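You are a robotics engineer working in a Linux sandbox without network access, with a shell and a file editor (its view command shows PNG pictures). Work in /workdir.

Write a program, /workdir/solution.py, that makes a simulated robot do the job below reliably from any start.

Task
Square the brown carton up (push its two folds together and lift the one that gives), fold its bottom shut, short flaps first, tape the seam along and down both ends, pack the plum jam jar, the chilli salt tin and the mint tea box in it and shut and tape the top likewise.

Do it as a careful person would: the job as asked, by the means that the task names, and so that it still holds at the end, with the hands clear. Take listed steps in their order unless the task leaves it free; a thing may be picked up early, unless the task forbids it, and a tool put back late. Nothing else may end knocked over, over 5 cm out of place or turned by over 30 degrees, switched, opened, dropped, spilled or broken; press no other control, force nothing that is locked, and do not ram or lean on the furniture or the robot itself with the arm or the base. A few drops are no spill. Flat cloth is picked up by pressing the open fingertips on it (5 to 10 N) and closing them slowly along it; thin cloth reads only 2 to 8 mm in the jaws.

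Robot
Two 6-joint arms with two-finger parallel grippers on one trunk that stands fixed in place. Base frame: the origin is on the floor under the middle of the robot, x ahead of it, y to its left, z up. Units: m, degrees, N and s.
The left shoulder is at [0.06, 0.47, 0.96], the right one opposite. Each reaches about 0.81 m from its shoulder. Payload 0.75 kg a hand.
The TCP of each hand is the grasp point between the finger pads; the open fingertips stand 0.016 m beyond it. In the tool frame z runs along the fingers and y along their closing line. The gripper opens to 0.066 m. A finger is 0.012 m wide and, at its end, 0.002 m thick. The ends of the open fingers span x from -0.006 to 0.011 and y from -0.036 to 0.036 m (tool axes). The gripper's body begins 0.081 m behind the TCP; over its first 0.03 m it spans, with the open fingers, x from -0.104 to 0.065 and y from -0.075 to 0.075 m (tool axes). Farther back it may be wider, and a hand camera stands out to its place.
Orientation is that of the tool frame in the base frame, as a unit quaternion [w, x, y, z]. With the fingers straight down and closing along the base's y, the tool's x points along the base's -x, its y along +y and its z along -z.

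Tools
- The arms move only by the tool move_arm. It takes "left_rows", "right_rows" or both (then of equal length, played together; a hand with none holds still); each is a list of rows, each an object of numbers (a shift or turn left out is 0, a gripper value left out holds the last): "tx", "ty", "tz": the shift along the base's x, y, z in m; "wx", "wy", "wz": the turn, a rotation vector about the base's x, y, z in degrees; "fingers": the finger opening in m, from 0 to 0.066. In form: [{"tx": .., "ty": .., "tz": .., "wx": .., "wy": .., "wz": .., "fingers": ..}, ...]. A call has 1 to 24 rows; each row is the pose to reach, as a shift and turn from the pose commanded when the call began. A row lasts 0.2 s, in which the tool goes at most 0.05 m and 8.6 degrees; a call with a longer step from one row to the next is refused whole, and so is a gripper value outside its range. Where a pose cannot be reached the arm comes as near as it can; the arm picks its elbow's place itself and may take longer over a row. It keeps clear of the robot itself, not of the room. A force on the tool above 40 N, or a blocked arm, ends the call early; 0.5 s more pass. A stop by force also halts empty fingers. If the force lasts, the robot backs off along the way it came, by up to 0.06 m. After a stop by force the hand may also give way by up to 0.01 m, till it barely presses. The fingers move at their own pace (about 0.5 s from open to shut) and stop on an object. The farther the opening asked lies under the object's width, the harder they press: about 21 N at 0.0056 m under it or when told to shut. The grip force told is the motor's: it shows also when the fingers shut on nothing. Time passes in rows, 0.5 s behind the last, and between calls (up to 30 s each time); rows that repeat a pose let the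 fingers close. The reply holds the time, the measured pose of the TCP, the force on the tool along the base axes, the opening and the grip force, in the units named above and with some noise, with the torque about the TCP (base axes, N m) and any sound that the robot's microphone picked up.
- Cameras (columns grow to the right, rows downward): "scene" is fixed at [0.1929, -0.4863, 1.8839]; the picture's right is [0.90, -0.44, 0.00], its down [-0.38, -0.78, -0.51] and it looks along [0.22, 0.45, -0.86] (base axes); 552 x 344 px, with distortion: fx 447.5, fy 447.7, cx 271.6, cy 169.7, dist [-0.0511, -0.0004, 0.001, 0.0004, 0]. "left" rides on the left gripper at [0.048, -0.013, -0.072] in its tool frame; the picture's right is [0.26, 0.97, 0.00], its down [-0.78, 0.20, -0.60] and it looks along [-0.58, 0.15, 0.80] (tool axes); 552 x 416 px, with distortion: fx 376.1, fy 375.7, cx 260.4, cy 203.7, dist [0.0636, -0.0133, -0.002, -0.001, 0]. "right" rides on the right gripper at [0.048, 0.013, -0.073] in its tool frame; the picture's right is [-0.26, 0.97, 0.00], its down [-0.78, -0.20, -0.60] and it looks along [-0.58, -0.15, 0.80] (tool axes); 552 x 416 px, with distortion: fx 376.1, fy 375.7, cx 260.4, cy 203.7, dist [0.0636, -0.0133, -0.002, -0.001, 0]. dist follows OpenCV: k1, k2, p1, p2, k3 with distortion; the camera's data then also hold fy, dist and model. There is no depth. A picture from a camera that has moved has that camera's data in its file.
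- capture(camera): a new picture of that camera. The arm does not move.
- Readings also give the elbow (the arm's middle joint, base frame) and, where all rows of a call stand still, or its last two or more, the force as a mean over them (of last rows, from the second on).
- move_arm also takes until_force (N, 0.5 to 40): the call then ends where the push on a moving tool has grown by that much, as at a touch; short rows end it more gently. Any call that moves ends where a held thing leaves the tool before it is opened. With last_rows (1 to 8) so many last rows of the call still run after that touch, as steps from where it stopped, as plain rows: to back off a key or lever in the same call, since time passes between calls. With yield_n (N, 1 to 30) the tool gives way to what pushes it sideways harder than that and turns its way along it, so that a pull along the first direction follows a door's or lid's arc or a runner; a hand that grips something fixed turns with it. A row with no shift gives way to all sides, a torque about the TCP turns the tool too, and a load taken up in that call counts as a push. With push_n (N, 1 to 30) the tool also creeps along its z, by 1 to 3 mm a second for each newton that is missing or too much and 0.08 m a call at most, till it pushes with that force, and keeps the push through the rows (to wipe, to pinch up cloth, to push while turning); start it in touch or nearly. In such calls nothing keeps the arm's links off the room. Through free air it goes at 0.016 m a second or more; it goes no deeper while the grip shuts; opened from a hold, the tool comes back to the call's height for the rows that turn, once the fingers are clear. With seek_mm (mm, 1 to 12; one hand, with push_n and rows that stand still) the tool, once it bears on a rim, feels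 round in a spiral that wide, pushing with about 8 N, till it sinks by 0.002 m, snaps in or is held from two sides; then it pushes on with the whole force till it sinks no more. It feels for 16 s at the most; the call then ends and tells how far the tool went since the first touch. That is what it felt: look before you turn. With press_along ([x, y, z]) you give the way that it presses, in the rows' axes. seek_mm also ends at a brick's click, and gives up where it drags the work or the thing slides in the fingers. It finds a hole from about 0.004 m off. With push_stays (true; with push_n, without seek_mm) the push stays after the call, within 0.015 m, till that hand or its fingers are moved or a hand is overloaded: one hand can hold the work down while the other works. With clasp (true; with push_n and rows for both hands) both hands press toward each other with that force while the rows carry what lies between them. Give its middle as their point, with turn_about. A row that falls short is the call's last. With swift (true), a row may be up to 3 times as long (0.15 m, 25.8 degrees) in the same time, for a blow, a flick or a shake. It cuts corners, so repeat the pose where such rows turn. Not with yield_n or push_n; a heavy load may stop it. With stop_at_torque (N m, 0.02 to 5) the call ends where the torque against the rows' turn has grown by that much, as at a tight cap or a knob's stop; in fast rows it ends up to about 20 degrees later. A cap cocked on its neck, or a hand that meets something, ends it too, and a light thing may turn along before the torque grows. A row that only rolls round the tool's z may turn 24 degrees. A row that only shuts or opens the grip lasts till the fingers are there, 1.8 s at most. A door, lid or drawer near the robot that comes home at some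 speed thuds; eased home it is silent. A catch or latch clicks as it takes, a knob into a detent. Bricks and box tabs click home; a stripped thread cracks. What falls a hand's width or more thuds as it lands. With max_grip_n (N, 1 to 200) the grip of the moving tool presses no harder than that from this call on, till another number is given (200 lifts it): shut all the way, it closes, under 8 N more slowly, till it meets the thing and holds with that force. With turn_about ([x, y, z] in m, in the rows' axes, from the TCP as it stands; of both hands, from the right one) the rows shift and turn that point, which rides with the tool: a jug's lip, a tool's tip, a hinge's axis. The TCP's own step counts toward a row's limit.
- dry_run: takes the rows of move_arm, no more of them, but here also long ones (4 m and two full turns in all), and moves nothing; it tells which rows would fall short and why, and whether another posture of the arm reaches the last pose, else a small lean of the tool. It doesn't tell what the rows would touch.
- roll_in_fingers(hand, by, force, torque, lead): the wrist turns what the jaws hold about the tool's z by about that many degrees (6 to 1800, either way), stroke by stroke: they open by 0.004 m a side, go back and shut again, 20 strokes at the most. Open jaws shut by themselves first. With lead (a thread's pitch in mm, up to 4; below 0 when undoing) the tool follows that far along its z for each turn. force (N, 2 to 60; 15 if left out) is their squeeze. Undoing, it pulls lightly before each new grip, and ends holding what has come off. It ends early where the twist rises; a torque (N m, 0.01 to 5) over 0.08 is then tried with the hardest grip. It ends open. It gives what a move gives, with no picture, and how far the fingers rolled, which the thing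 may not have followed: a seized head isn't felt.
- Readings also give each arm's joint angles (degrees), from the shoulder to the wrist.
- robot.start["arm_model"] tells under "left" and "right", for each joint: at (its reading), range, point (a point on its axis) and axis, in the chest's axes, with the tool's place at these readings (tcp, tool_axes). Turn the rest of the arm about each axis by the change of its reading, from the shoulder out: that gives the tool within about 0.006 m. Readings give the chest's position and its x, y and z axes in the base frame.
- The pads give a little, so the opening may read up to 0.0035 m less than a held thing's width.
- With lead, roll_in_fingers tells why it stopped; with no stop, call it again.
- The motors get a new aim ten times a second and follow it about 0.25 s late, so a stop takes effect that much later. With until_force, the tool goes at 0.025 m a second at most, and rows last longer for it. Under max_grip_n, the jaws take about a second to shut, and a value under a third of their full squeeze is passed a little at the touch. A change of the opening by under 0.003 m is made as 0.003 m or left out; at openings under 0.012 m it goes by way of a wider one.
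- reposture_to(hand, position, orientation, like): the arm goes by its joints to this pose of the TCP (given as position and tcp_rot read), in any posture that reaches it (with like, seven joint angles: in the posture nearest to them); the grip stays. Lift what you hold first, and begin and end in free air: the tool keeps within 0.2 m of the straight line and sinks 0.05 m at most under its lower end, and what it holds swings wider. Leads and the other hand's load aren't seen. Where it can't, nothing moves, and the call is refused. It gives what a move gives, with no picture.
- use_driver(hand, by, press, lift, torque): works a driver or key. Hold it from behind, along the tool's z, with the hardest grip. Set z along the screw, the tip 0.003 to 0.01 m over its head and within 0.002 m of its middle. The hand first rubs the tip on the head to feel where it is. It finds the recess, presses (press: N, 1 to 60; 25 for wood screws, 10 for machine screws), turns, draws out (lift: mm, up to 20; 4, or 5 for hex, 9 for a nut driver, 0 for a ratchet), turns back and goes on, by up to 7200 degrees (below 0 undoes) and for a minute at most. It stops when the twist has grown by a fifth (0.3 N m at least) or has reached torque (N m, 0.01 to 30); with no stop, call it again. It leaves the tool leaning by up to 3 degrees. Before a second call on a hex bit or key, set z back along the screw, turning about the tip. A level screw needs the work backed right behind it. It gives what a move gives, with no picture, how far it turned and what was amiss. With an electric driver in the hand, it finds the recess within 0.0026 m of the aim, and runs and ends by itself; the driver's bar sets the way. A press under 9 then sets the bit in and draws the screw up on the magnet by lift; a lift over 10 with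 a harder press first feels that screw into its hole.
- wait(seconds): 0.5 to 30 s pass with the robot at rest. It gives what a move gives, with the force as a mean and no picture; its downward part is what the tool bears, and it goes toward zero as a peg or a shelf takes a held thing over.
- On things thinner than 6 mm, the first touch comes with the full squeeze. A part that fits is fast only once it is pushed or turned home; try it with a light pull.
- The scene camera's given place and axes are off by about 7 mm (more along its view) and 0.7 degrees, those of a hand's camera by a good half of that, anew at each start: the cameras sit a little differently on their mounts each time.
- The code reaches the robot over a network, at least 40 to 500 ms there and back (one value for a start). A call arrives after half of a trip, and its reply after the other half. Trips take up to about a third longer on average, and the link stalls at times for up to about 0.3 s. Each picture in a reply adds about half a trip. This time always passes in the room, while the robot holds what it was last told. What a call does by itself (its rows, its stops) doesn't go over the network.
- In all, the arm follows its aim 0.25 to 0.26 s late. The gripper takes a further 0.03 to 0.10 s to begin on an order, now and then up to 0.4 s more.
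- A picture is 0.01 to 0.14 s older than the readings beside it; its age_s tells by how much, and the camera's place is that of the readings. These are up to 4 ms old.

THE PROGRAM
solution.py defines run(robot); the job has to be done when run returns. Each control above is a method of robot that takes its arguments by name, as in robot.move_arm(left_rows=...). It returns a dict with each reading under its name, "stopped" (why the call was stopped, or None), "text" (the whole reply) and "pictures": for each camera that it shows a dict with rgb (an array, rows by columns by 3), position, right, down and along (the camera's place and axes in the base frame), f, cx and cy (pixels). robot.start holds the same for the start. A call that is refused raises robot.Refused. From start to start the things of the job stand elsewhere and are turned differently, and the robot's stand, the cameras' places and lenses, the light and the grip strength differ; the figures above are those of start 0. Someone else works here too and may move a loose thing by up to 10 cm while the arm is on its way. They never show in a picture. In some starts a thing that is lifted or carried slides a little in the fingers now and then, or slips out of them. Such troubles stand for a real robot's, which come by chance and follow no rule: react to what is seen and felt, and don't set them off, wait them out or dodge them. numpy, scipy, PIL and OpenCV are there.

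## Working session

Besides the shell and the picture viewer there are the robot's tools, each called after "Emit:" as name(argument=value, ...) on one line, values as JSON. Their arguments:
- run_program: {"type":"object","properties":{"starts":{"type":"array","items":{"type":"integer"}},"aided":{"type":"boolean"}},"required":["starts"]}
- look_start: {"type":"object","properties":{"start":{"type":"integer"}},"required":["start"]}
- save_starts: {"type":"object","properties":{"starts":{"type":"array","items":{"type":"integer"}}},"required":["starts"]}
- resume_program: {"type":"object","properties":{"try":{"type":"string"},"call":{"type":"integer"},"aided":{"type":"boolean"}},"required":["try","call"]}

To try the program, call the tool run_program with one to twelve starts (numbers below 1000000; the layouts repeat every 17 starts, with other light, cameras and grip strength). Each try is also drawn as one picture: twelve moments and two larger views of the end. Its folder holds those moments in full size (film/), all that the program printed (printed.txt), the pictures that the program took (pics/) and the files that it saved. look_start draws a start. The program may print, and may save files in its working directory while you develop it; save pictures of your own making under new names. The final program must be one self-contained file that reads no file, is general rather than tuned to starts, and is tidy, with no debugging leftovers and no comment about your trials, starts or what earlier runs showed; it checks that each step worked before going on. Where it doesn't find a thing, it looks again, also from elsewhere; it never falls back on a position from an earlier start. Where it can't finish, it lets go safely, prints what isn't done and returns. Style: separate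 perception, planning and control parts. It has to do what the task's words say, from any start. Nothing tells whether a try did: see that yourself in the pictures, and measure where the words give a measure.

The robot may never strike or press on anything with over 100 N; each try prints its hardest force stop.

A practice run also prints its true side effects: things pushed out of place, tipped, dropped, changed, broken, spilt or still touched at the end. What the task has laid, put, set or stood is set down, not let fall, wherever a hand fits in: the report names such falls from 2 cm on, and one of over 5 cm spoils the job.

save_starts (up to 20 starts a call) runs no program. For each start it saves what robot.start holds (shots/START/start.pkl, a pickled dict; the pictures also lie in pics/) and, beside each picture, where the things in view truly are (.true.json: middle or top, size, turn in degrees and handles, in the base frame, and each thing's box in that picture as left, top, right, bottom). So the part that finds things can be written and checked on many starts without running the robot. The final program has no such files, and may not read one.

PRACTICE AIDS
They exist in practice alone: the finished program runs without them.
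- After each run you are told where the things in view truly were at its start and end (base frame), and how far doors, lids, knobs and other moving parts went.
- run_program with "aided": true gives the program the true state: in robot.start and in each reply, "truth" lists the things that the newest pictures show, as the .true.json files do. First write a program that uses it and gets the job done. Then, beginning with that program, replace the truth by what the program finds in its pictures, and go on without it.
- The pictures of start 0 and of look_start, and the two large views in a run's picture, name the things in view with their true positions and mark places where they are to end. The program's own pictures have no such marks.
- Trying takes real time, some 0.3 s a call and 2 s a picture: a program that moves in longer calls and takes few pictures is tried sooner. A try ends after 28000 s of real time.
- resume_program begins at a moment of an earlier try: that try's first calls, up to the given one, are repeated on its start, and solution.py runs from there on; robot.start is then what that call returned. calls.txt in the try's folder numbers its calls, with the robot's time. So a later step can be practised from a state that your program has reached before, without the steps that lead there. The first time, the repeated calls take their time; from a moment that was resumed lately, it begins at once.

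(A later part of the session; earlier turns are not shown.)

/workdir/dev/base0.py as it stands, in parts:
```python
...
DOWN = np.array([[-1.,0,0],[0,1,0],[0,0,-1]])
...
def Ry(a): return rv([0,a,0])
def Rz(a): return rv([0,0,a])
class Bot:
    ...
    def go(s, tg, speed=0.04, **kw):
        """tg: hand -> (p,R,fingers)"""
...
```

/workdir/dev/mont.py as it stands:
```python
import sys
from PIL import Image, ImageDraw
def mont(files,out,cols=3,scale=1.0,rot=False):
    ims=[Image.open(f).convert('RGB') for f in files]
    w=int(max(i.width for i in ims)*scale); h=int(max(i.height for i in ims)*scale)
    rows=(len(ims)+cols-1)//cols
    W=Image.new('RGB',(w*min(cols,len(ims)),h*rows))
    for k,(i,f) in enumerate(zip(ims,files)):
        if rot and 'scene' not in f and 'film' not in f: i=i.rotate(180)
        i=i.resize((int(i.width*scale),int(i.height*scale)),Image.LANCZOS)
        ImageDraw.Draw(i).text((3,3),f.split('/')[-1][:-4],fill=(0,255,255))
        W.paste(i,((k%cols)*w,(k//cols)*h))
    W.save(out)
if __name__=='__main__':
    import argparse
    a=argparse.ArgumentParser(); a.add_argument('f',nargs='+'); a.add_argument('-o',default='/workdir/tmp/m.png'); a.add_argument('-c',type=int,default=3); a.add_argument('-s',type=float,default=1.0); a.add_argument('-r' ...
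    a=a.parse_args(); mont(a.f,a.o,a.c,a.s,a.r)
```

View /workdir/tmp/m.png

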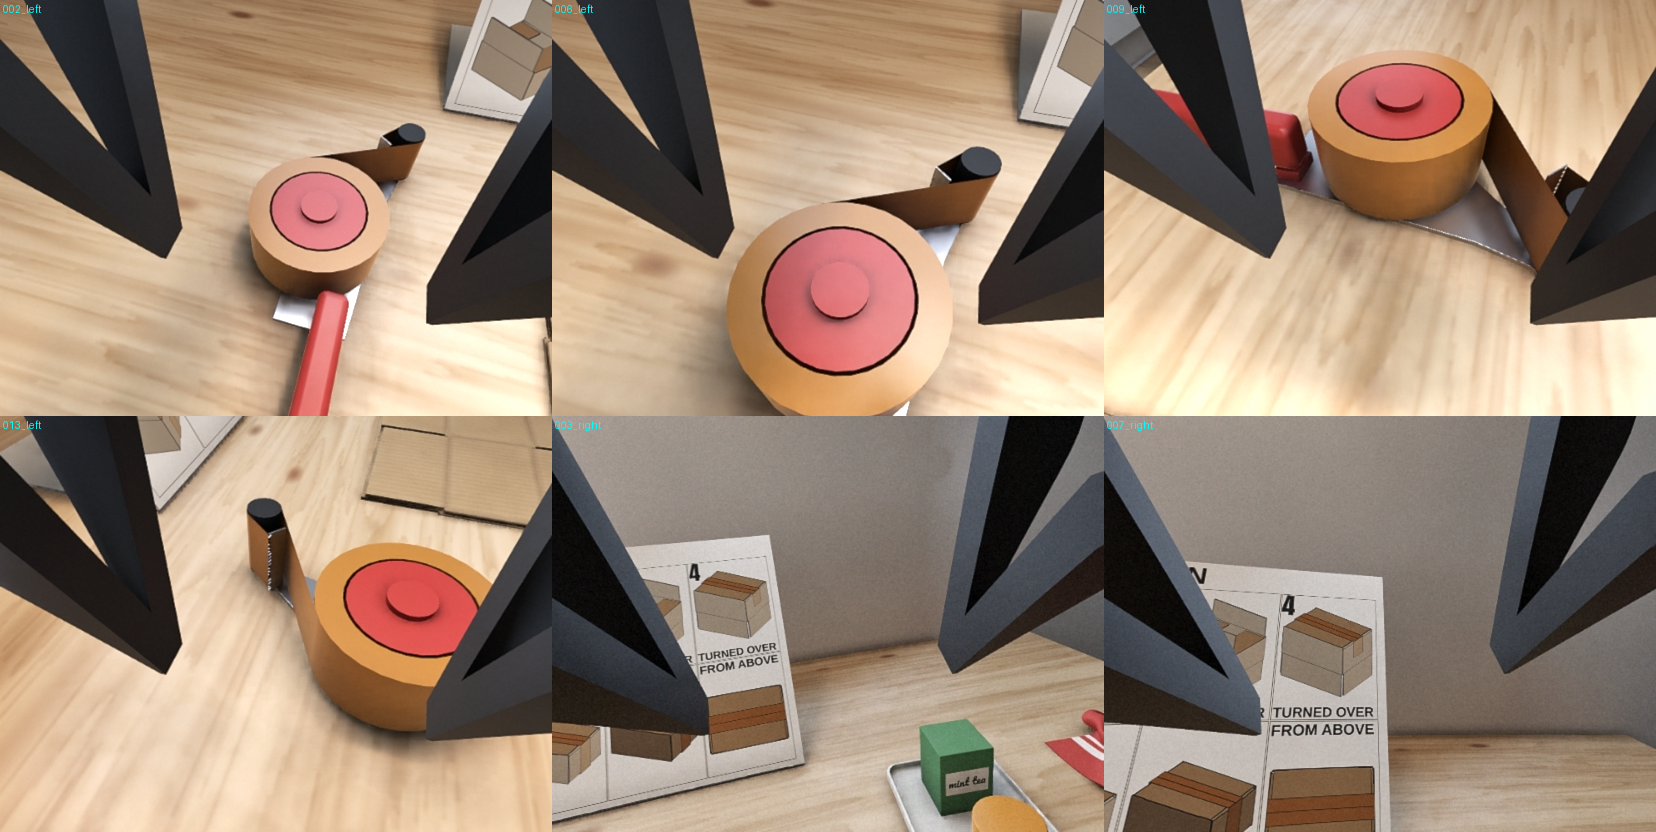

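View /workdir/runs/003_start0/film.png

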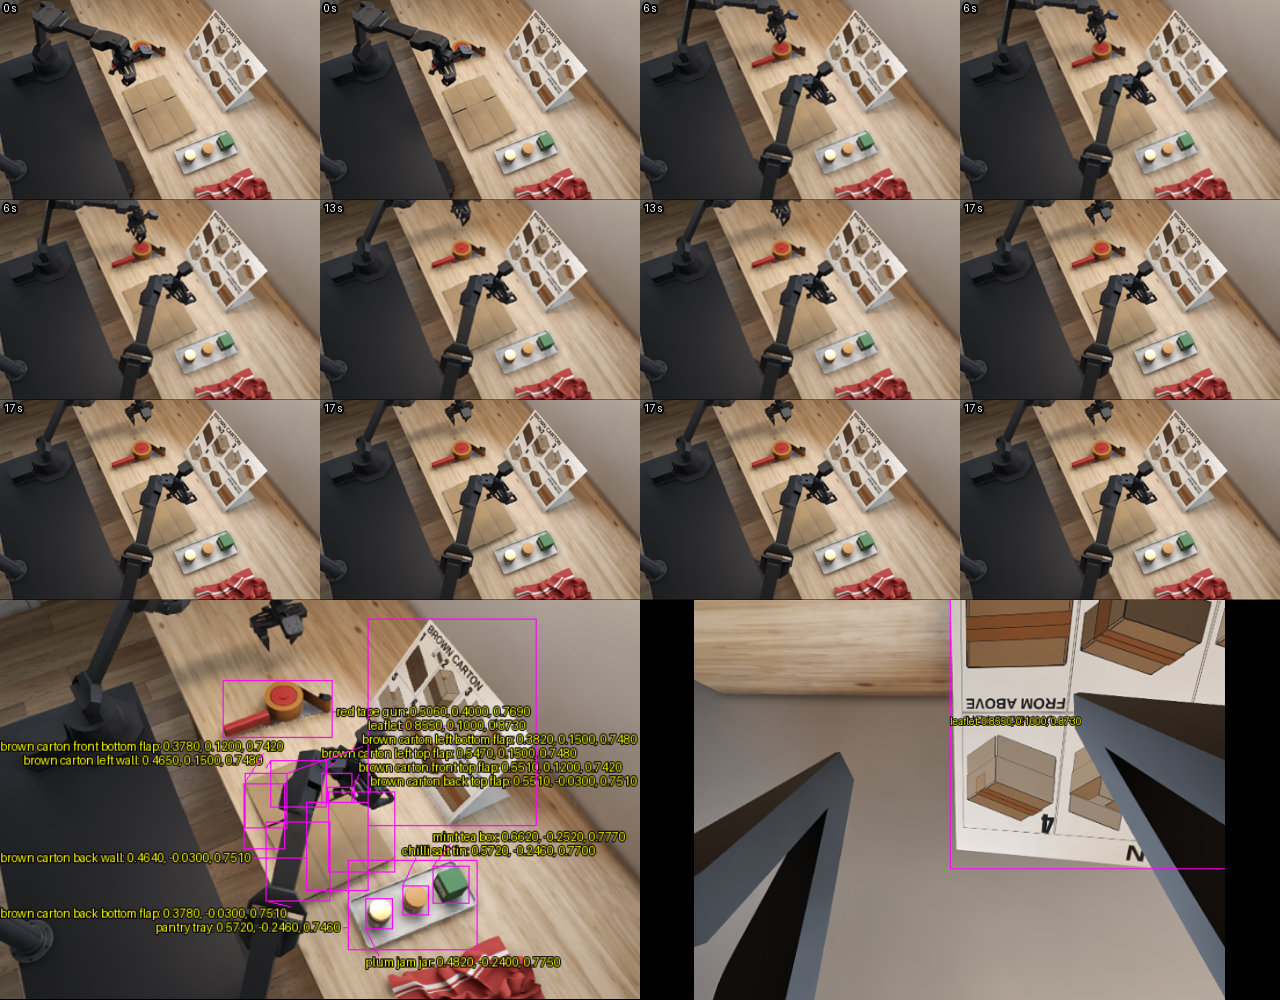

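```bash
cd /workdir; cat dev/base0.py > solution.py; cat >> solution.py <<'EOF'
def run(robot):
    b=Bot(robot)
    r=b.go({'left':([0.60,0.22,1.02],Ry(-15)@DOWN,None)})
    robot.capture(camera='left')
    r=b.go({'left':([0.60,0.10,1.02],Rz(-10)@Ry(-15)@DOWN,None)})
    robot.capture(camera='left')
    r=b.go({'left':([0.63,0.16,0.93],Rz(-10)@Ry(-20)@DOWN,None)})
    robot.capture(camera='left')
    r=b.go({'left':([0.55,0.40,0.90],Rz(-10)@Ry(0)@DOWN,None)})
    r=b.go({'left':([0.62,0.39,0.84],Ry(25)@DOWN,None)})
    robot.capture(camera='left')
    r=b.go({'left':([0.63,0.45,0.84],Rz(-90)@DOWN,None)})
    r=b.go({'left':([0.635,0.43,0.81],Rz(-100)@Ry(-10)@DOWN,None)})
    robot.capture(camera='left')
    r=b.go({'left':([0.50,0.45,0.90],Rz(-45)@DOWN,None)})
    r=b.go({'left':([0.43,0.45,0.83],Rz(-90)@Ry(-10)@DOWN,None)})
    robot.capture(camera='left')
EOF
```

```text
(no output)
```

Emit:
run_program(starts=[0])

```text
start 0: the program ran to its end; ended at 18 s after 15 calls; force stops 0; side effects: none; picture: runs/004_start0/film.png
truly, at the start (base frame, m): brown carton middle [0.465, 0.12, 0.742], turned -90.0 degrees; plum jam jar middle [0.482, -0.24, 0.775], turned -94.0 degrees; brown carton inside top [0.422, 0.12, 0.818], turned -90.0 degrees; chilli salt tin middle [0.572, -0.246, 0.77], turned -94.0 degrees; mint tea box middle [0.662, -0.252, 0.777], turned -94.0 degrees; brown carton left bottom flap middle [0.382, 0.15, 0.748], turned to 0.0 degrees (shut 90.0, open 0.0); brown carton front bottom flap middle [0.378, 0.12, 0.742], turned to 0.0 degrees (shut 90.0, open 0.0); brown carton back bottom flap middle [0.378, -0.03, 0.751], turned to 0.0 degrees (shut 90.0, open 0.0); brown carton left wall middle [0.465,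 0.15, 0.748], turned to 2.0 degrees (shut 90.0, open 0.0); brown carton back wall middle [0.464, -0.03, 0.751], turned to 178.0 degrees (shut 90.0, open 0.0); brown carton left top flap middle [0.547, 0.15, 0.748], turned to 0.0 degrees (shut 90.0, open 0.0); brown carton front top flap middle [0.551, 0.12, 0.742], turned to 0.0 degrees (shut 90.0, open 0.0); brown carton back top flap middle [0.551, -0.03, 0.751], turned to 0.0 degrees (shut 90.0, open 0.0); red tape gun middle [0.506, 0.4, 0.769], turned 0.0 degrees; tea towel middle [0.584, -0.501, 0.752], its own corners [[0.441, -0.362, 0.741], [0.46, -0.605, 0.741], [0.712, -0.628, 0.741], [0.709, -0.395, 0.741]], 48% lying open
truly, at the end (base frame, m): brown carton middle [0.465, 0.12, 0.742], turned -90.0 degrees; plum jam jar middle [0.482, -0.24, 0.775], turned -94.0 degrees; brown carton inside top [0.422, 0.12, 0.818], turned -90.0 degrees; chilli salt tin middle [0.572, -0.246, 0.77], turned -94.0 degrees; mint tea box middle [0.662, -0.252, 0.777], turned -94.0 degrees; red tape gun middle [0.506, 0.4, 0.769], turned 0.0 degrees; brown carton left wall middle [0.465, 0.15, 0.748], turned to 2.0 degrees (shut 90.0, open 0.0); brown carton left bottom flap middle [0.382, 0.15, 0.748], turned to 0.0 degrees (shut 90.0, open 0.0); brown carton left top flap middle [0.547, 0.15, 0.748], turned to 0.0 degrees (shut 90.0, open 0.0); brown carton front bottom flap middle [0.378, 0.12, 0.742], turned to 0.0 degrees (shut 90.0, open 0.0); brown carton front top flap middle [0.551, 0.12, 0.742], turned to 0.0 degrees (shut 90.0, open 0.0); tea towel middle [0.584, -0.501, 0.752], its own corners [[0.441, -0.362, 0.741], [0.46, -0.605, 0.741], [0.712, -0.628, 0.741], [0.709, -0.395, 0.741]], 48% lying open
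truly, parts that move: brown carton left bottom flap turns from 90 (shut) to 0 (open) degrees: 0 at the start, 0 to 0 on the way, 0 at the end; brown carton front bottom flap turns from 90 (shut) to 0 (open) degrees: 0 at the start, 0 to 0 on the way, 0 at the end; brown carton back bottom flap turns from 90 (shut) to 0 (open) degrees: 0 at the start, 0 to 0 on the way, 0 at the end; brown carton left wall turns from 90 (shut) to 0 (open) degrees: 2 at the start, 2 to 2 on the way, 2 at the end; brown carton back wall turns from 90 (shut) to 0 (open) degrees: 178 at the start, 178 to 178 on the way, 178 at the end; brown carton left top flap turns from 90 (shut) to 0 (open) degrees: 0 at the start, 0 to 0 on the way, 0 at the end; brown carton front top flap turns from 90 (shut) to 0 (open) degrees: 0 at the start, 0 to 0 on the way, 0 at the end; brown carton back top flap turns from 90 (shut) to 0 (open) degrees: 0 at the start, 0 to 0 on the way, 0 at the end
```

```bash
cd /workdir/runs/004_start0/pics; python3 /workdir/dev/mont.py -r $(ls *_left.png | tail -n 6)
```

```text
(no output)
```

View /workdir/tmp/m.png

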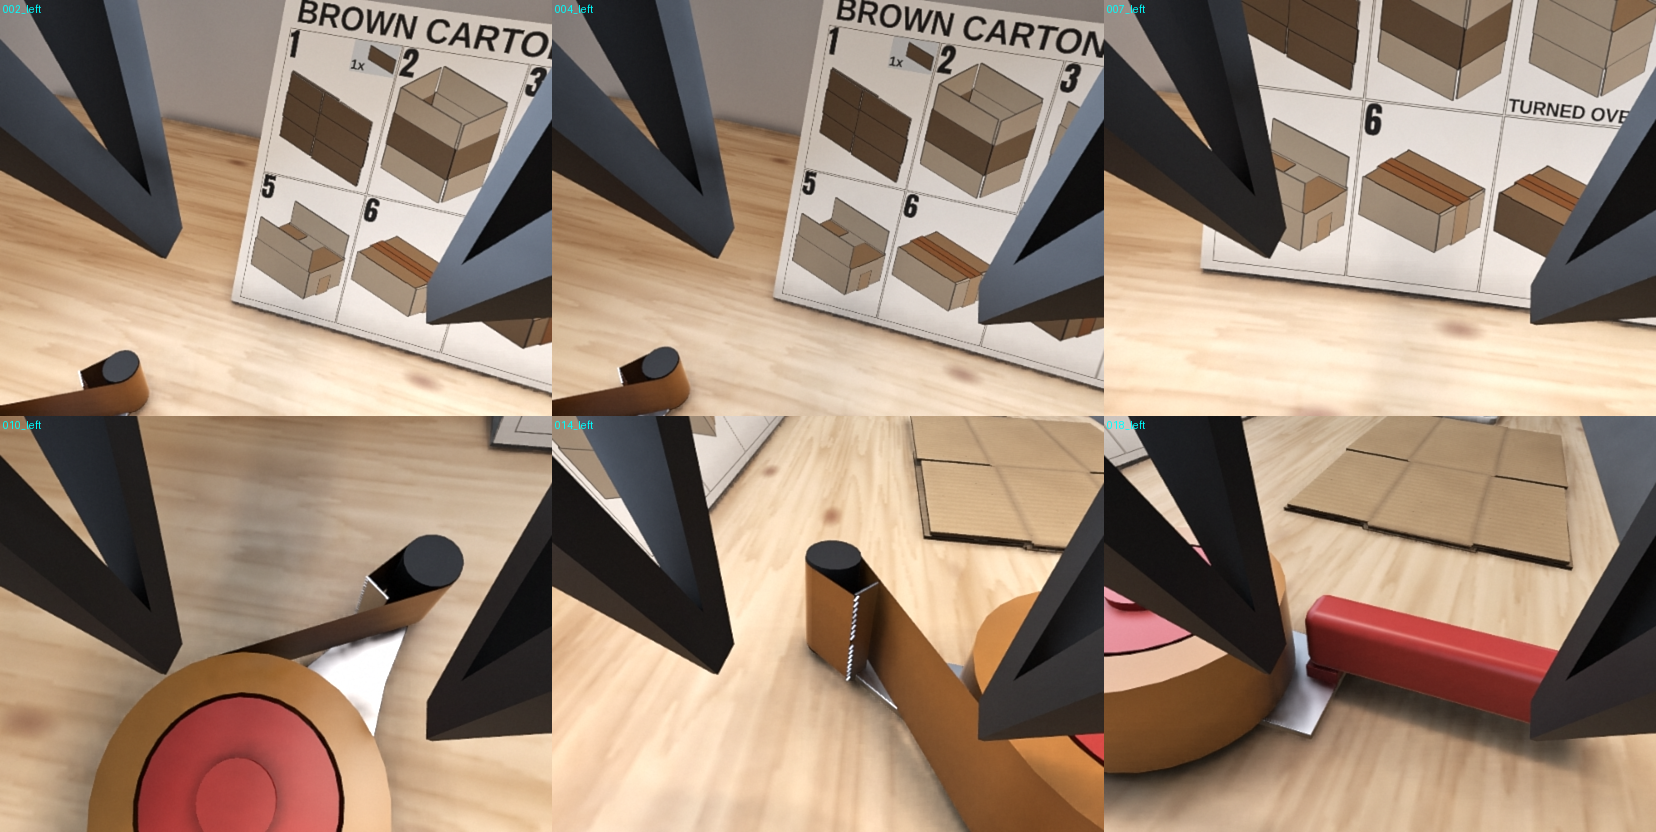

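```bash
cd /workdir; cat > dev/kin.py <<'EOF'
import numpy as np
from scipy.spatial.transform import Rotation as Rot
DOWN = np.array([[-1.,0,0],[0,1,0],[0,0,-1]])
def quat2R(q): return Rot.from_quat([q[1],q[2],q[3],q[0]]).as_matrix()
def rv(v): return Rot.from_rotvec(np.radians(v)).as_matrix()
def logR(R): return np.degrees(Rot.from_matrix(R).as_rotvec())
def Rx(a):
    c,s=np.cos(np.radians(a)),np.sin(np.radians(a)); return np.array([[1,0,0],[0,c,-s],[0,s,c]])
def Ry(a):
    c,s=np.cos(np.radians(a)),np.sin(np.radians(a)); return np.array([[c,0,s],[0,1,0],[-s,0,c]])
def Rz(a):
    c,s=np.cos(np.radians(a)),np.sin(np.radians(a)); return np.array([[c,-s,0],[s,c,0],[0,0,1]])
def unit(v): v=np.asarray(v,float); return v/np.linalg.norm(v)
def V(*a): return np.array(a,float)
def frame(z,x=None,y=None):
    z=unit(z)
    if x is not None:
        x=unit(np.asarray(x,float)-np.dot(x,z)*z); y=np.cross(z,x)
    else:
        y=unit(np.asarray(y,float)-np.dot(y,z)*z); x=np.cross(y,z)
    return np.column_stack([x,y,z])
SIDE={'left':1,'right':-1}
QLO=V(-175,-104,2,-175,-105,-175); QHI=V(175,70,178,175,126,175)
def fk(h,q,links=False):
    s=SIDE[h]; p=V(0.06,0.47*s,0.96); pts=[p]; ax=[V(0,0,-s)]
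    R=Rz(-s*q[0]); ax.append(R[:,1]); pts.append(p)
    R=R@Ry(q[1]); p=p+R@V(0.06,0,0.3); pts.append(p); ax.append(R[:,1])
    R=R@Ry(q[2]); p=p+R@V(0,0,0.3); pts.append(p); ax.append(-s*R[:,2])
    R=R@Rz(-s*q[3]); pts.append(p); ax.append(R[:,1])
    R=R@Ry(q[4]); pts.append(p); ax.append(-s*R[:,2])
    R=R@Rz(-s*q[5]); p=p+R@V(0,0,0.1997)
    return (p,R,np.array(pts),np.array(ax)) if links else (p,R)
def ik(h,p,R,flip=False):
    s=SIDE[h]; w=np.asarray(p)-0.1997*R[:,2]-V(0.06,0.47*s,0.96)
    a=np.degrees(np.arctan2(w[1],w[0])); r=np.hypot(w[0],w[1]); d=np.linalg.norm(w); L1=np.hypot(.06,.3); L2=.3
    c=(d*d-L1*L1-L2*L2)/(2*L1*L2)
    if abs(c)>1: return None
    e=np.degrees(np.arccos(c)); off=np.degrees(np.arctan2(.06,.3))
    q2=np.degrees(np.arctan2(r,w[2])-np.arctan2(L2*np.sin(np.radians(e)),L1+L2*c))-off; q3=e+off
    M=(Rz(a)@Ry(q2+q3)).T@R
    b=np.degrees(np.arccos(np.clip(M[2,2],-1,1))); al=np.degrees(np.arctan2(M[1,2],M[0,2])); ga=np.degrees(np.arctan2(M[2,1],-M[2,0]))
    if flip: b=-b; al=(al+360)%360-180; ga=(ga+360)%360-180
    return V(-s*a,q2,q3,-s*al,b,-s*ga)
def q6(r,h): q=r[h+'_joint angles']; return V(*q[:2],*q[3:])
EOF
cat > dev/bot.py <<'EOF'
import os, sys, time, pickle
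np.set_printoptions(precision=4,suppress=True,linewidth=200)
class Bot:
    def __init__(s, robot):
        s.r=robot; s.last=robot.start; s.cmd={}; s.log=[]
        for h in SIDE:
            p,R=s.pose(h); s.cmd[h]=(p,R)
        s.truth={}; s.keep(robot.start)
    def keep(s,r):
        for t in r.get('truth') or []: s.truth[t['name']]=t
        s.log.append({k:v for k,v in r.items() if k!='pictures'}|{'cmd':dict(s.cmd),'pics':{c:{a:b for a,b in p.items() if a!='rgb'} for c,p in r.get('pictures',{}).items()}})
    def save(s): pickle.dump(s.log,open('log.pkl','wb'))
    def pose(s,h): return np.array(s.last[h+'_position']), quat2R(s.last[h+'_tcp_rot'])
    def force(s,h): return np.array(s.last[h+'_contact_force'])
    def cap(s,c='scene'):
        r=s.r.capture(camera=c); s.keep(r); return r['pictures'][c]
    def path(s, paths, speed=0.04, turn=8, **kw):
        """paths: hand -> list of (p,R,fingers), all of one length"""
        cur={h:s.cmd[h] for h in paths}; rows={h:[] for h in paths}
        for k in range(len(next(iter(paths.values())))):
            n=1; D={}
            for h in paths:
                p,R,f=paths[h][k]; p0,R0=cur[h]
                p=p0 if p is None else np.asarray(p,float); R=R0 if R is None else R
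                w=logR(R@R0.T); D[h]=(p0,R0,p-p0,w,f); cur[h]=(p,R)
                n=max(n,int(np.ceil(np.linalg.norm(p-p0)/speed)),int(np.ceil(np.linalg.norm(w)/turn)))
            for h,(p0,R0,d,w,f) in D.items():
                rows[h]+=[(p0+d*i/n,rv(w*i/n)@R0,f) for i in range(1,n+1)]
        N=len(next(iter(rows.values()))); i=0
        while i<N:
            j=min(N,i+24)
            for h in rows:
                while any(np.linalg.norm(logR(R@s.cmd[h][1].T))>170 for _,R,_ in rows[h][i:j]): j-=1
            a={}
            for h in rows:
                p0,R0=s.cmd[h]; a[h+'_rows']=[]
                for p,R,f in rows[h][i:j]:
                    row=dict(zip(['tx','ty','tz','wx','wy','wz'],map(float,np.r_[p-p0,logR(R@R0.T)])))
                    if f is not None: row['fingers']=float(f)
                    a[h+'_rows'].append(row)
            s.last=s.r.move_arm(**a,**kw)
            for h in rows: s.cmd[h]=rows[h][j-1][:2]
            odd=[l for l in s.last['text'].split('\n') if not l.startswith(('left_','right_','chest','t:','left joints','right joints'))]
            if odd: print('   !',s.last['t'],odd)
            if s.last['stopped'] or 'out of reach' in s.last['text']:
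                for h in rows: s.cmd[h]=s.pose(h)
            s.keep(s.last)
            if s.last['stopped']: break
            i=j
        return s.last
    def go(s,h,p=None,R=None,f=None,**kw): return s.path({h:[(p,R,f)]},**kw)
    def go2(s,l,r,**kw): return s.path({'left':[l],'right':[r]},**kw)
    def wait(s,t): s.last=s.r.wait(seconds=t); s.keep(s.last); return s.last
    def show(s,tag,hands=SIDE):
        o=f"{tag} t={s.last['t']:.0f}"
        for h in hands:
            p,R=s.pose(h); o+=f" | {h[0]} p{p} e{np.round((p-s.cmd[h][0])*1e3,1)} r{np.round(logR(R@s.cmd[h][1].T),1)} F{s.force(h)} w{s.last[h+'_gripper_width']}"
        print(o)
    def carton(s):
        T={t['name']:t for t in s.log[-1].get('truth') or []}
        c=T.get('brown carton',{})
        print('      C',c.get('centre'),c.get('yaw'),c.get('tilt'),{''.join(w[0] for w in n.split()[2:]) if 'flap' in n else n.split()[2]:t['now'] for n,t in sorted(T.items()) if 'now' in t})
EOF
python3 - <<'EOF'
import sys; sys.path.insert(0,'dev')
from kin import *
import pickle
for s in (0,1,5):
  d=pickle.load(open(f'shots/{s}/start.pkl','rb'))
  for h in SIDE:
    q=V(*np.delete(d['arm_model'][h]['at'],2)); p,R=fk(h,q); print(np.round(p-d[h+'_position'],4),np.round(logR(R@quat2R(d[h+'_tcp_rot']).T),2), np.round(ik(h,p,R)-q,3))
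EOF
cat dev/kin.py dev/bot.py > solution.py; cat >> solution.py <<'EOF'
def run(robot):
    b=Bot(robot); b.carton()
    X=0.315
    RL=frame([0,-1,-1],x=[0,-1,1]); RR=frame([0,1,-1],x=[0,1,1])
    RL=frame([0,-1,-1],x=[0,1,-1]); RR=frame([0,1,-1],x=[0,-1,-1])
    for h,p,R in (('left',V(X,.25,.76),RL),('right',V(X,-.16,.76),RR)): print(ik(h,p,R))
    b.go2((V(X,.27,.9),RL,0),(V(X,-.17,.9),RR,0)); b.show('above')
    b.go2((V(X,.255,.775),RL,0),(V(X,-.165,.775),RR,0)); b.show('low')
    for z in np.arange(.77,.742,-.004):
        b.go2((V(X,.255,z),RL,0),(V(X,-.165,z),RR,0)); b.show('z%.3f'%z)
    b.cap('left'); b.cap('right'); b.cap(); b.carton()
    b.save()
EOF
```

```text
[ 0.0001 -0.0001 -0.0001] [ 0.02 -0.   -0.02] [-0. -0.  0.  0. -0.  0.]
[0.0006 0.     0.0001] [-0.03  0.06  0.12] [ 0.  0.  0. -0. -0.  0.]
[ 0.0001  0.     -0.0002] [-0.05 -0.    0.06] [ 0. -0.  0. -0. -0.  0.]
[ 0.0004  0.0002 -0.0001] [0.02 0.09 0.07] [ 0.  0.  0.  0.  0. -0.]
[ 0.0004 -0.0003  0.0001] [-0.02  0.06 -0.03] [ 0.  0. -0.  0.  0.  0.]
[ 0.0003  0.0004 -0.    ] [0.09 0.06 0.01] [ 0. -0.  0. -0.  0.  0.]
```

Emit:
run_program(starts=[3], aided=true)

```text
start 3: the program ran to its end; ended at 12 s after 13 calls; force stops 0; side effects: plum jam is still touched; picture: runs/005_start3/film.png
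truly, at the start (base frame, m): brown carton middle [0.315, 0.12, 0.742], turned -90.0 degrees; plum jam jar middle [0.255, -0.26, 0.775], turned -90.0 degrees; brown carton inside top [0.272, 0.12, 0.818], turned -90.0 degrees; chilli salt tin middle [0.345, -0.26, 0.77], turned -90.0 degrees; mint tea box middle [0.435, -0.26, 0.777], turned -90.0 degrees; pantry tray middle [0.345, -0.26, 0.746], turned -90.0 degrees; brown carton right top flap middle [0.397, -0.06, 0.744], turned to -0.0 degrees (shut 90.0, open 0.0); brown carton back top flap middle [0.401, -0.03, 0.751], turned to 0.0 degrees (shut 90.0, open 0.0); brown carton back wall middle [0.314, -0.03, 0.751], turned to 178.0 degrees (shut 90.0, open 0.0); brown carton left wall middle [0.315, 0.15, 0.748], turned to 2.0 degrees (shut 90.0, open 0.0); brown carton left bottom flap middle [0.232, 0.15, 0.748], turned to 0.0 degrees (shut 90.0, open 0.0); brown carton front bottom flap middle [0.228, 0.12, 0.742], turned to 0.0 degrees (shut 90.0, open 0.0); brown carton back bottom flap middle [0.228, -0.03, 0.751], turned to 0.0 degrees (shut 90.0, open 0.0); brown carton left top flap middle [0.397, 0.15, 0.748], turned to 0.0 degrees (shut 90.0, open 0.0); brown carton front top flap middle [0.401, 0.12, 0.742], turned to 0.0 degrees (shut 90.0, open 0.0); tea towel middle [0.434, -0.501, 0.752], its own corners [[0.291, -0.362, 0.741], [0.31, -0.605, 0.741], [0.562, -0.628, 0.741], [0.559, -0.395, 0.741]], 48% lying open
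truly, at the end (base frame, m): brown carton middle [0.315, 0.12, 0.742], turned -90.0 degrees; plum jam jar middle [0.258, -0.256, 0.778], turned -90.0 degrees; brown carton inside top [0.272, 0.12, 0.818], turned -90.0 degrees; chilli salt tin middle [0.345, -0.26, 0.77], turned -90.0 degrees; mint tea box middle [0.435, -0.26, 0.777], turned -90.0 degrees; brown carton right wall middle [0.314, -0.06, 0.744], turned to 2.0 degrees (shut 90.0, open 0.0); brown carton left wall middle [0.315, 0.15, 0.748], turned to 2.0 degrees (shut 90.0, open 0.0); pantry tray middle [0.345, -0.26, 0.746], turned -90.0 degrees; brown carton right bottom flap middle [0.232, -0.06, 0.744], turned to -0.0 degrees (shut 90.0, open 0.0); brown carton back wall middle [0.314, -0.03, 0.751], turned to 178.0 degrees (shut 90.0, open 0.0); brown carton right top flap middle [0.397, -0.06, 0.744], turned to -0.0 degrees (shut 90.0, open 0.0); brown carton left top flap middle [0.397, 0.15, 0.748], turned to 0.0 degrees (shut 90.0, open 0.0); brown carton left bottom flap middle [0.232, 0.15, 0.748], turned to 0.0 degrees (shut 90.0, open 0.0); brown carton back bottom flap middle [0.228, -0.03, 0.751], turned to 0.0 degrees (shut 90.0, open 0.0); brown carton back top flap middle [0.401, -0.03, 0.751], turned to 0.0 degrees (shut 90.0, open 0.0); brown carton front top flap middle [0.401, 0.12, 0.742], turned to 0.0 degrees (shut 90.0, open 0.0)
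truly, parts that move: brown carton right top flap turns from 90 (shut) to 0 (open) degrees: -0 at the start, -0 to -0 on the way, -0 at the end; brown carton back top flap turns from 90 (shut) to 0 (open) degrees: 0 at the start, 0 to 0 on the way, 0 at the end; brown carton back wall turns from 90 (shut) to 0 (open) degrees: 178 at the start, 178 to 178 on the way, 178 at the end; brown carton left wall turns from 90 (shut) to 0 (open) degrees: 2 at the start, 2 to 2 on the way, 2 at the end; brown carton left bottom flap turns from 90 (shut) to 0 (open) degrees: 0 at the start, 0 to 0 on the way, 0 at the end; brown carton front bottom flap turns from 90 (shut) to 0 (open) degrees: 0 at the start, 0 to 0 on the way, 0 at the end; brown carton back bottom flap turns from 90 (shut) to 0 (open) degrees: 0 at the start, 0 to 0 on the way, 0 at the end; brown carton left top flap turns from 90 (shut) to 0 (open) degrees: 0 at the start, 0 to 0 on the way, 0 at the end
      C [0.315, 0.12, 0.742] -90.0 0 {'bbf': 0.0, 'btf': 0.0, 'back': 178.0, 'fbf': 0.0, 'ftf': 0.0, 'lbf': 0.0, 'ltf': 0.0, 'left': 2.0, 'rtf': -0.0}
[  17.1703   29.0283  137.7021   93.4618   42.5962 -161.094 ]
[  33.5016   31.4307  129.4691  103.1198   37.2604 -153.2125]
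above t=3 | l p[0.3141 0.2701 0.9083] e[-0.9  0.1  8.3] r[-0.1  1.  -0.9] F[-0.4 -0.3  0.8] w0.0 | r p[ 0.3138 -0.1694  0.904 ] e[-1.2  0.6  4. ] r[0.3 0.6 0.5] F[0.4 1.1 0.8] w0.0
low t=5 | l p[0.3145 0.2586 0.7827] e[-0.5  3.6  7.7] r[-0.5  1.5 -0.8] F[-0.7  0.4  1.4] w0.0 | r p[ 0.3144 -0.1695  0.7783] e[-0.6 -4.5  3.3] r[0.2 1.3 0.5] F[-1.5 -1.2  2.5] w0.0
z0.770 t=6 | l p[0.3136 0.2588 0.7763] e[-1.4  3.8  6.3] r[-0.3  1.7 -0.5] F[-0.7  1.4  0.6] w0.0 | r p[ 0.3148 -0.1695  0.7734] e[-0.2 -4.5  3.4] r[0.1 1.3 0.2] F[-0.5 -1.6  1.1] w0.0
z0.766 t=6 | l p[0.3127 0.2583 0.7725] e[-2.3  3.3  6.5] r[-0.3  2.  -0.4] F[-1.7  0.6  1.9] w0.0 | r p[ 0.3146 -0.1697  0.77  ] e[-0.4 -4.7  4. ] r[0.1 1.2 0.1] F[-0.9 -0.3  1.2] w0.0
z0.762 t=7 | l p[0.3116 0.2585 0.7682] e[-3.4  3.5  6.2] r[-0.2  2.  -0.5] F[-0.7  0.8  1.2] w0.0 | r p[ 0.3141 -0.1699  0.7662] e[-0.9 -4.9  4.2] r[0.1 1.4 0. ] F[-2.2 -1.2  2.4] w0.0
z0.758 t=8 | l p[0.3113 0.2587 0.7646] e[-3.7  3.7  6.6] r[-0.2  2.  -0.5] F[-1.5  0.4  0.8] w0.0 | r p[ 0.3143 -0.1693  0.7624] e[-0.7 -4.3  4.4] r[0.2 1.2 0.1] F[-2.2 -3.3  5.4] w0.0
z0.754 t=9 | l p[0.3111 0.2585 0.7607] e[-3.9  3.5  6.7] r[-0.2  2.  -0.5] F[-1.8  1.1  2.5] w0.0 | r p[ 0.3154 -0.1686  0.7622] e[ 0.4 -3.6  8.2] r[ 0.8  1.2 -0.1] F[-3.1 -6.4 13.6] w0.0
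z0.750 t=10 | l p[0.3104 0.2589 0.7567] e[-4.6  3.9  6.7] r[-0.1  2.  -0.6] F[-2.1  2.4  2.1] w0.0 | r p[ 0.3163 -0.1673  0.7622] e[ 1.3 -2.3 12.2] r[ 1.4  1.3 -0.3] F[ -6.3 -11.3  24.5] w0.0
z0.746 t=11 | l p[0.3102 0.2589 0.7521] e[-4.8  3.9  6.1] r[-0.2  2.  -0.5] F[-1.6  1.1  1.5] w0.0 | r p[ 0.3209 -0.1621  0.7626] e[ 5.9  2.9 16.6] r[ 2.1  1.  -0.8] F[-0.9  0.  22.5] w0.0
z0.742 t=12 | l p[0.3108 0.2587 0.7496] e[-4.2  3.7  7.6] r[-0.2  1.9 -0.6] F[-3.8  4.7  8.6] w0.0 | r p[ 0.3242 -0.1588  0.7627] e[ 9.2  6.2 20.7] r[ 2.7  0.8 -1.4] F[ 0.1  0.5 27.2] w0.0
      C [0.315, 0.12, 0.742] -90.0 0 {'bbf': 0.0, 'btf': 0.0, 'back': 178.0, 'ftf': 0.0, 'lbf': 0.0, 'ltf': 0.0, 'left': 2.0, 'rbf': -0.0, 'rtf': -0.0, 'right': 2.0}
```

```bash
cd /workdir; ls runs dev; cd runs/005_start3; python3 /workdir/dev/mont.py -r -c 3 $(ls pics/*.png | tail -n 3); python3 -c "
from PIL import Image
a=Image.open('film/'+sorted(__import__('os').listdir('film'))[-1]); m=Image.open('/workdir/tmp/m.png')
W=Image.new('RGB',(1656,416+600)); W.paste(m,(0,0)); W.paste(a.resize((960,600),Image.LANCZOS),(0,416)); W.save('/workdir/tmp/m.png')"
```

```text
dev:
base0.py
bot.py
kin.py
mont.py

runs:
002_start1
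003_start0
004_start0
005_start3
```

View /workdir/tmp/m.png

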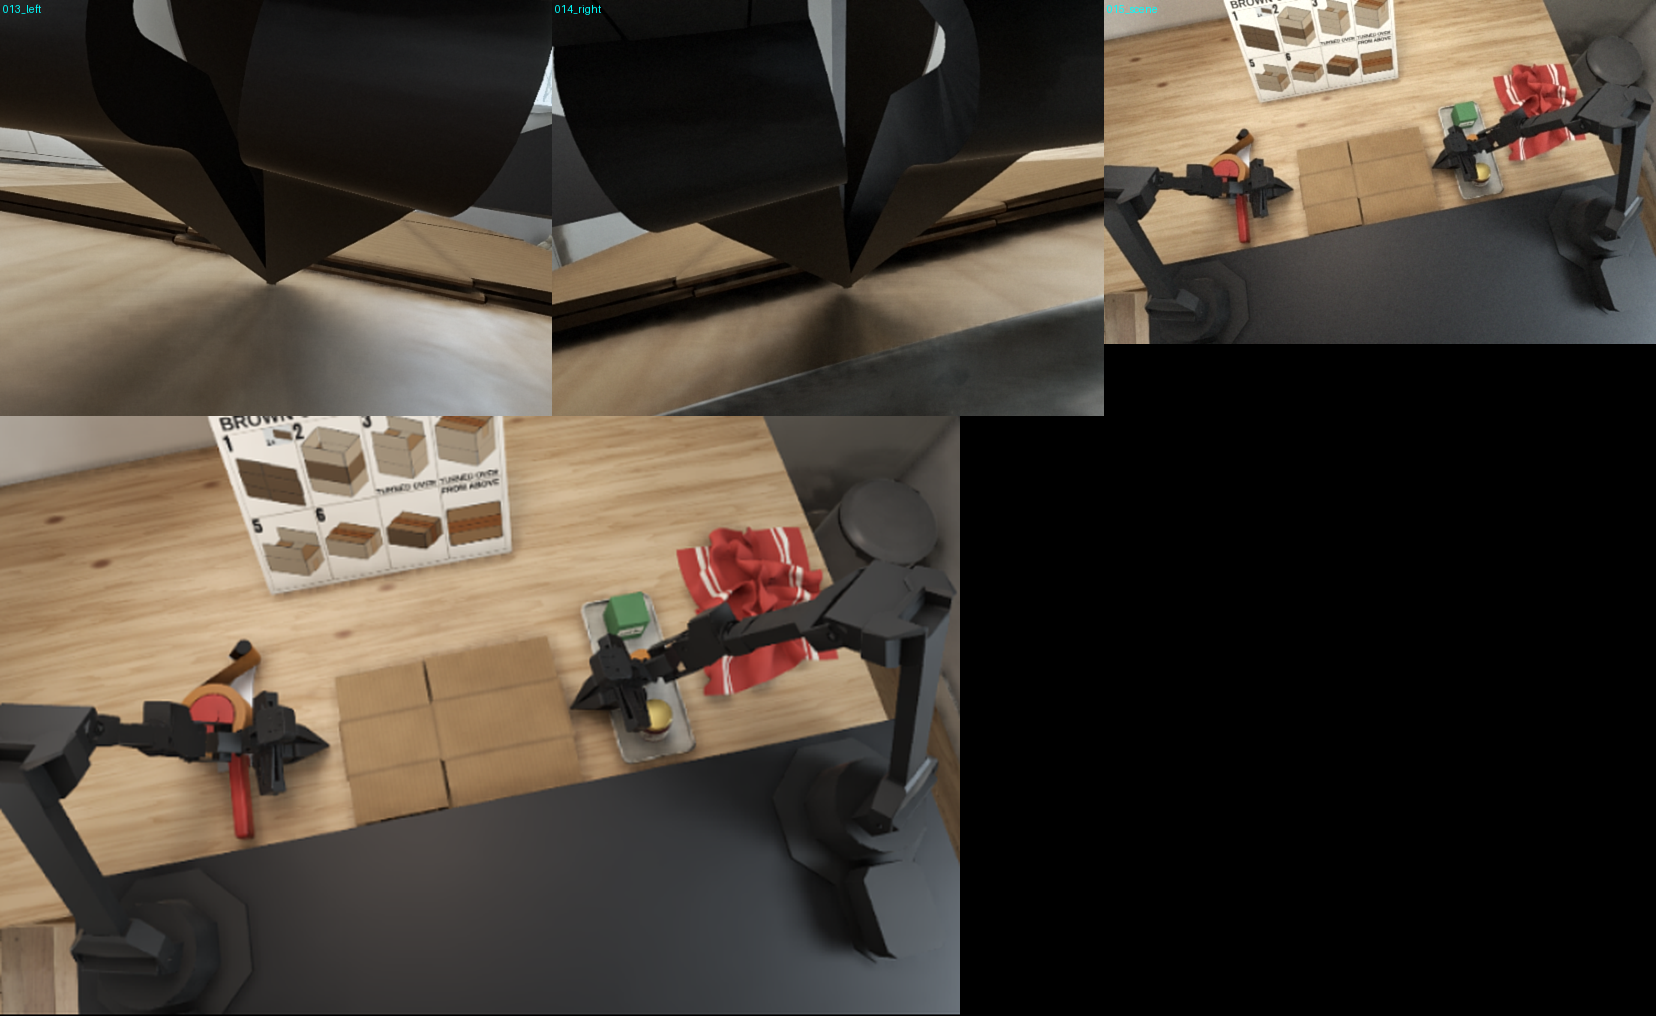

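```bash
cd /workdir; cat > dev/mk.sh <<'EOF'
#!/bin/bash
cd /workdir; cat dev/kin.py dev/bot.py - > solution.py
EOF
chmod +x dev/mk.sh; dev/mk.sh <<'EOF'
def inward(h,t):
    s=SIDE[h]; return Rx(-s*t)@frame([0,0,-1],x=[0,s,0])
def run(robot):
    b=Bot(robot)
    X=0.315; W=.05
    RL=inward('left',45); RR=inward('right',5)
    tipL=lambda y,z:V(X,y,z)-0.016*RL[:,2]
    b.go2((V(X,.27,.9),RL,W),(V(X,-.16,.9),RR,W))
    b.go2((tipL(.238,.76),RL,W),(V(X,-.152,.78),RR,W))
    b.go('left',tipL(.238,.72),until_force=5); b.show('L',['left'])
    b.go('right',V(X,-.152,.74),until_force=5); b.show('R',['right'])
    pl,_=b.cmd['left']; pr,_=b.cmd['right']
    b.go2((pl+V(0,0,.002),None,None),(pr+V(0,0,.002),None,None)); b.show('up')
    for i in range(6):
        b.go2((b.cmd['left'][0]+V(0,-.004,0),None,None),(b.cmd['right'][0]+V(0,.005,0),None,None)); b.show('push'); b.carton()
    y0,z0=b.cmd['right'][0][1:]
    for a in (4,8,14,22,32,45,60,75,85,90):
        R=inward('right',5+min(a,50))
        tip=V(X,y0+.15*(1-np.cos(np.radians(a))),z0-.016+.15*np.sin(np.radians(a)))
        b.go('right',tip-.016*R[:,2],R,speed=.015); b.show('a%d'%a); b.carton()
    b.cap()
    b.go('right',b.cmd['right'][0]+V(0,-.08,.06)); b.carton()
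    b.wait(5); b.carton(); b.wait(20); b.carton(); b.cap()
    b.save()
EOF
```

```text
(no output)
```

Emit:
run_program(starts=[3], aided=true)

```text
start 3: the program ran to its end; ended at 57 s after 26 calls; force stops 1, the hardest at 45 N; side effects: none; picture: runs/006_start3/film.png
truly, at the start (base frame, m): brown carton middle [0.315, 0.12, 0.742], turned -90.0 degrees; plum jam jar middle [0.255, -0.26, 0.775], turned -90.0 degrees; brown carton inside top [0.272, 0.12, 0.818], turned -90.0 degrees; chilli salt tin middle [0.345, -0.26, 0.77], turned -90.0 degrees; mint tea box middle [0.435, -0.26, 0.777], turned -90.0 degrees; pantry tray middle [0.345, -0.26, 0.746], turned -90.0 degrees; brown carton right top flap middle [0.397, -0.06, 0.744], turned to -0.0 degrees (shut 90.0, open 0.0); brown carton back top flap middle [0.401, -0.03, 0.751], turned to 0.0 degrees (shut 90.0, open 0.0); brown carton back wall middle [0.314, -0.03, 0.751], turned to 178.0 degrees (shut 90.0, open 0.0); brown carton left wall middle [0.315, 0.15, 0.748], turned to 2.0 degrees (shut 90.0, open 0.0); brown carton left bottom flap middle [0.232, 0.15, 0.748], turned to 0.0 degrees (shut 90.0, open 0.0); brown carton front bottom flap middle [0.228, 0.12, 0.742], turned to 0.0 degrees (shut 90.0, open 0.0); brown carton back bottom flap middle [0.228, -0.03, 0.751], turned to 0.0 degrees (shut 90.0, open 0.0); brown carton left top flap middle [0.397, 0.15, 0.748], turned to 0.0 degrees (shut 90.0, open 0.0); brown carton front top flap middle [0.401, 0.12, 0.742], turned to 0.0 degrees (shut 90.0, open 0.0); tea towel middle [0.434, -0.501, 0.752], its own corners [[0.291, -0.362, 0.741], [0.31, -0.605, 0.741], [0.562, -0.628, 0.741], [0.559,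 -0.395, 0.741]], 48% lying open
truly, at the end (base frame, m): brown carton middle [0.337, 0.159, 0.742], turned -91.0 degrees; plum jam jar middle [0.255, -0.26, 0.775], turned -90.0 degrees; brown carton inside top [0.295, 0.159, 0.819], turned -91.0 degrees; chilli salt tin middle [0.345, -0.26, 0.77], turned -90.0 degrees; mint tea box middle [0.435, -0.26, 0.777], turned -90.0 degrees; brown carton left wall middle [0.337, 0.189, 0.748], turned to 2.0 degrees (shut 90.0, open 0.0); brown carton left top flap middle [0.42, 0.188, 0.748], turned to 0.3 degrees (shut 90.0, open 0.0); red tape gun middle [0.357, 0.413, 0.769], turned -6.0 degrees; brown carton left bottom flap middle [0.255, 0.19, 0.748], turned to 0.3 degrees (shut 90.0, open 0.0); brown carton front top flap middle [0.423, 0.158, 0.742], turned to -0.0 degrees (shut 90.0, open 0.0); brown carton front bottom flap middle [0.251, 0.16, 0.742], turned to -0.0 degrees (shut 90.0, open 0.0); brown carton back wall middle [0.335, 0.009, 0.751], turned to 178.0 degrees (shut 90.0, open 0.0); brown carton back bottom flap middle [0.249, 0.01, 0.751], turned to 0.5 degrees (shut 90.0, open 0.0); brown carton back top flap middle [0.422, 0.008, 0.751], turned to 0.3 degrees (shut 90.0, open 0.0); pantry tray middle [0.345, -0.26, 0.746], turned -90.0 degrees; leaflet middle [0.705, 0.1, 0.873], turned -90.0 degrees
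truly, parts that move: brown carton right top flap turns from 90 (shut) to 0 (open) degrees: -0 at the start, -0 to -0 on the way, 0 at the end; brown carton back top flap turns from 90 (shut) to 0 (open) degrees: 0 at the start, 0 to 0.3 on the way, 0.3 at the end; brown carton back wall turns from 90 (shut) to 0 (open) degrees: 178 at the start, 178 to 178 on the way, 178 at the end; brown carton left wall turns from 90 (shut) to 0 (open) degrees: 2 at the start, 2 to 2 on the way, 2 at the end; brown carton left bottom flap turns from 90 (shut) to 0 (open) degrees: 0 at the start, 0 to 0.3 on the way, 0.3 at the end; brown carton front bottom flap turns from 90 (shut) to 0 (open) degrees: 0 at the start, 0 to 0 on the way, -0 at the end; brown carton back bottom flap turns from 90 (shut) to 0 (open) degrees: 0 at the start, 0 to 0.5 on the way, 0.5 at the end; brown carton left top flap turns from 90 (shut) to 0 (open) degrees: 0 at the start, 0 to 0.3 on the way, 0.3 at the end
left': 2.0, 'rtf': -0.0}
   ! 22.3 ['stops so far: 1, the hardest at 45 N', 'stopped in row 3 (right hand): the force on the tool passed its limit at 45 N (the readings are from after the stop); the commanded pose is now the measured one']
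a60 t=22 | l p[0.321  0.2524 0.7503] e[10.4 23.2 -1.7] r[0.9 0.2 3.3] F[0.4 1.  0.8] w0.05 | r p[ 0.3427 -0.1285  0.8452] e[0. 0. 0.] r[0. 0. 0.] F[ 0.2 -0.4 -0.3] w0.05
      C [0.328, 0.136, 0.767] -88.0 14 {'bbf': 0.0, 'btf': 0.0, 'back': 178.0, 'fbf': 0.0, 'ftf': 0.0, 'lbf': 0.0, 'ltf': 0.0, 'left': 2.0, 'rtf': -0.0}
   ! 24.5 ['stops so far: 2, the hardest at 45 N', 'stopped in row 8 (right hand): the arm was blocked (hand on something outside); the commanded pose is now the measured one']
a75 t=24 | l p[0.3332 0.2729 0.7506] e[22.6 43.7 -1.4] r[1.3 0.2 6.8] F[-0.5  3.3  3.6] w0.05 | r p[ 0.3752 -0.1016  0.8779] e[0. 0. 0.] r[0. 0. 0.] F[0.2 1.  0.1] w0.05
      C [0.347, 0.159, 0.777] -85.0 20 {'bbf': 0.0, 'btf': 0.0, 'back': 178.0, 'fbf': 0.0, 'ftf': 0.0, 'lbf': 0.0, 'ltf': 0.0, 'left': 2.0, 'rtf': -0.0}
   ! 26.8 ['stops so far: 3, the hardest at 45 N', 'stopped in row 9 (right hand): the arm was blocked (hand on something outside); the commanded pose is now the measured one']
a85 t=27 | l p[0.338  0.2836 0.7507] e[27.4 54.4 -1.3] r[1.5 0.  8.1] F[ 0.9 -0.2  1. ] w0.05 | r p[ 0.3922 -0.0788  0.8949] e[0. 0. 0.] r[0. 0. 0.] F[ 5.2  0.  -1.4] w0.05
      C [0.349, 0.167, 0.786] -83.0 25 {'bbf': 0.0, 'btf': 0.0, 'back': 178.0, 'fbf': 0.0, 'ftf': -0.0, 'lbf': 0.0, 'ltf': 0.0, 'left': 2.0, 'rtf': -0.0}
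   ! 29.3 ['stops so far: 3, the hardest at 45 N']
a90 t=29 | l p[0.3389 0.2859 0.7507] e[28.3 56.7 -1.3] r[1.7 0.  8.2] F[0.2 1.3 0.9] w0.05 | r p[0.3113 0.0103 0.9104] e[-3.7 -2.3  6. ] r[-0.  -1.   0.7] F[-2.  -3.3  0.4] w0.05
      C [0.338, 0.184, 0.806] -91.0 38 {'bbf': 0.0, 'btf': 0.0, 'back': 178.0, 'fbf': 0.0, 'ftf': -0.0, 'lbf': 0.0, 'ltf': 0.0, 'left': 2.0, 'rtf': -0.0}
   ! 30.7 ['stops so far: 3, the hardest at 45 N']
      C [0.337, 0.158, 0.752] -91.0 3 {'bbf': 0.4, 'btf': 0.3, 'back': 178.0, 'fbf': -0.0, 'ftf': -0.0, 'lbf': 0.3, 'ltf': 0.3, 'left': 2.0, 'rbf': -0.1, 'rtf': 0.0}
      C [0.337, 0.159, 0.742] -91.0 0 {'bbf': 0.5, 'btf': 0.3, 'back': 178.0, 'fbf': -0.0, 'ftf': -0.0, 'lbf': 0.3, 'ltf': 0.3, 'left': 2.0, 'rbf': -0.0, 'rtf': 0.0}
      C [0.337, 0.159, 0.742] -91.0 0 {'bbf': 0.5, 'btf': 0.3, 'back': 178.0, 'fbf': -0.0, 'ftf': -0.0, 'lbf': 0.3, 'ltf': 0.3, 'left': 2.0, 'rbf': -0.0, 'rtf': 0.0}
```

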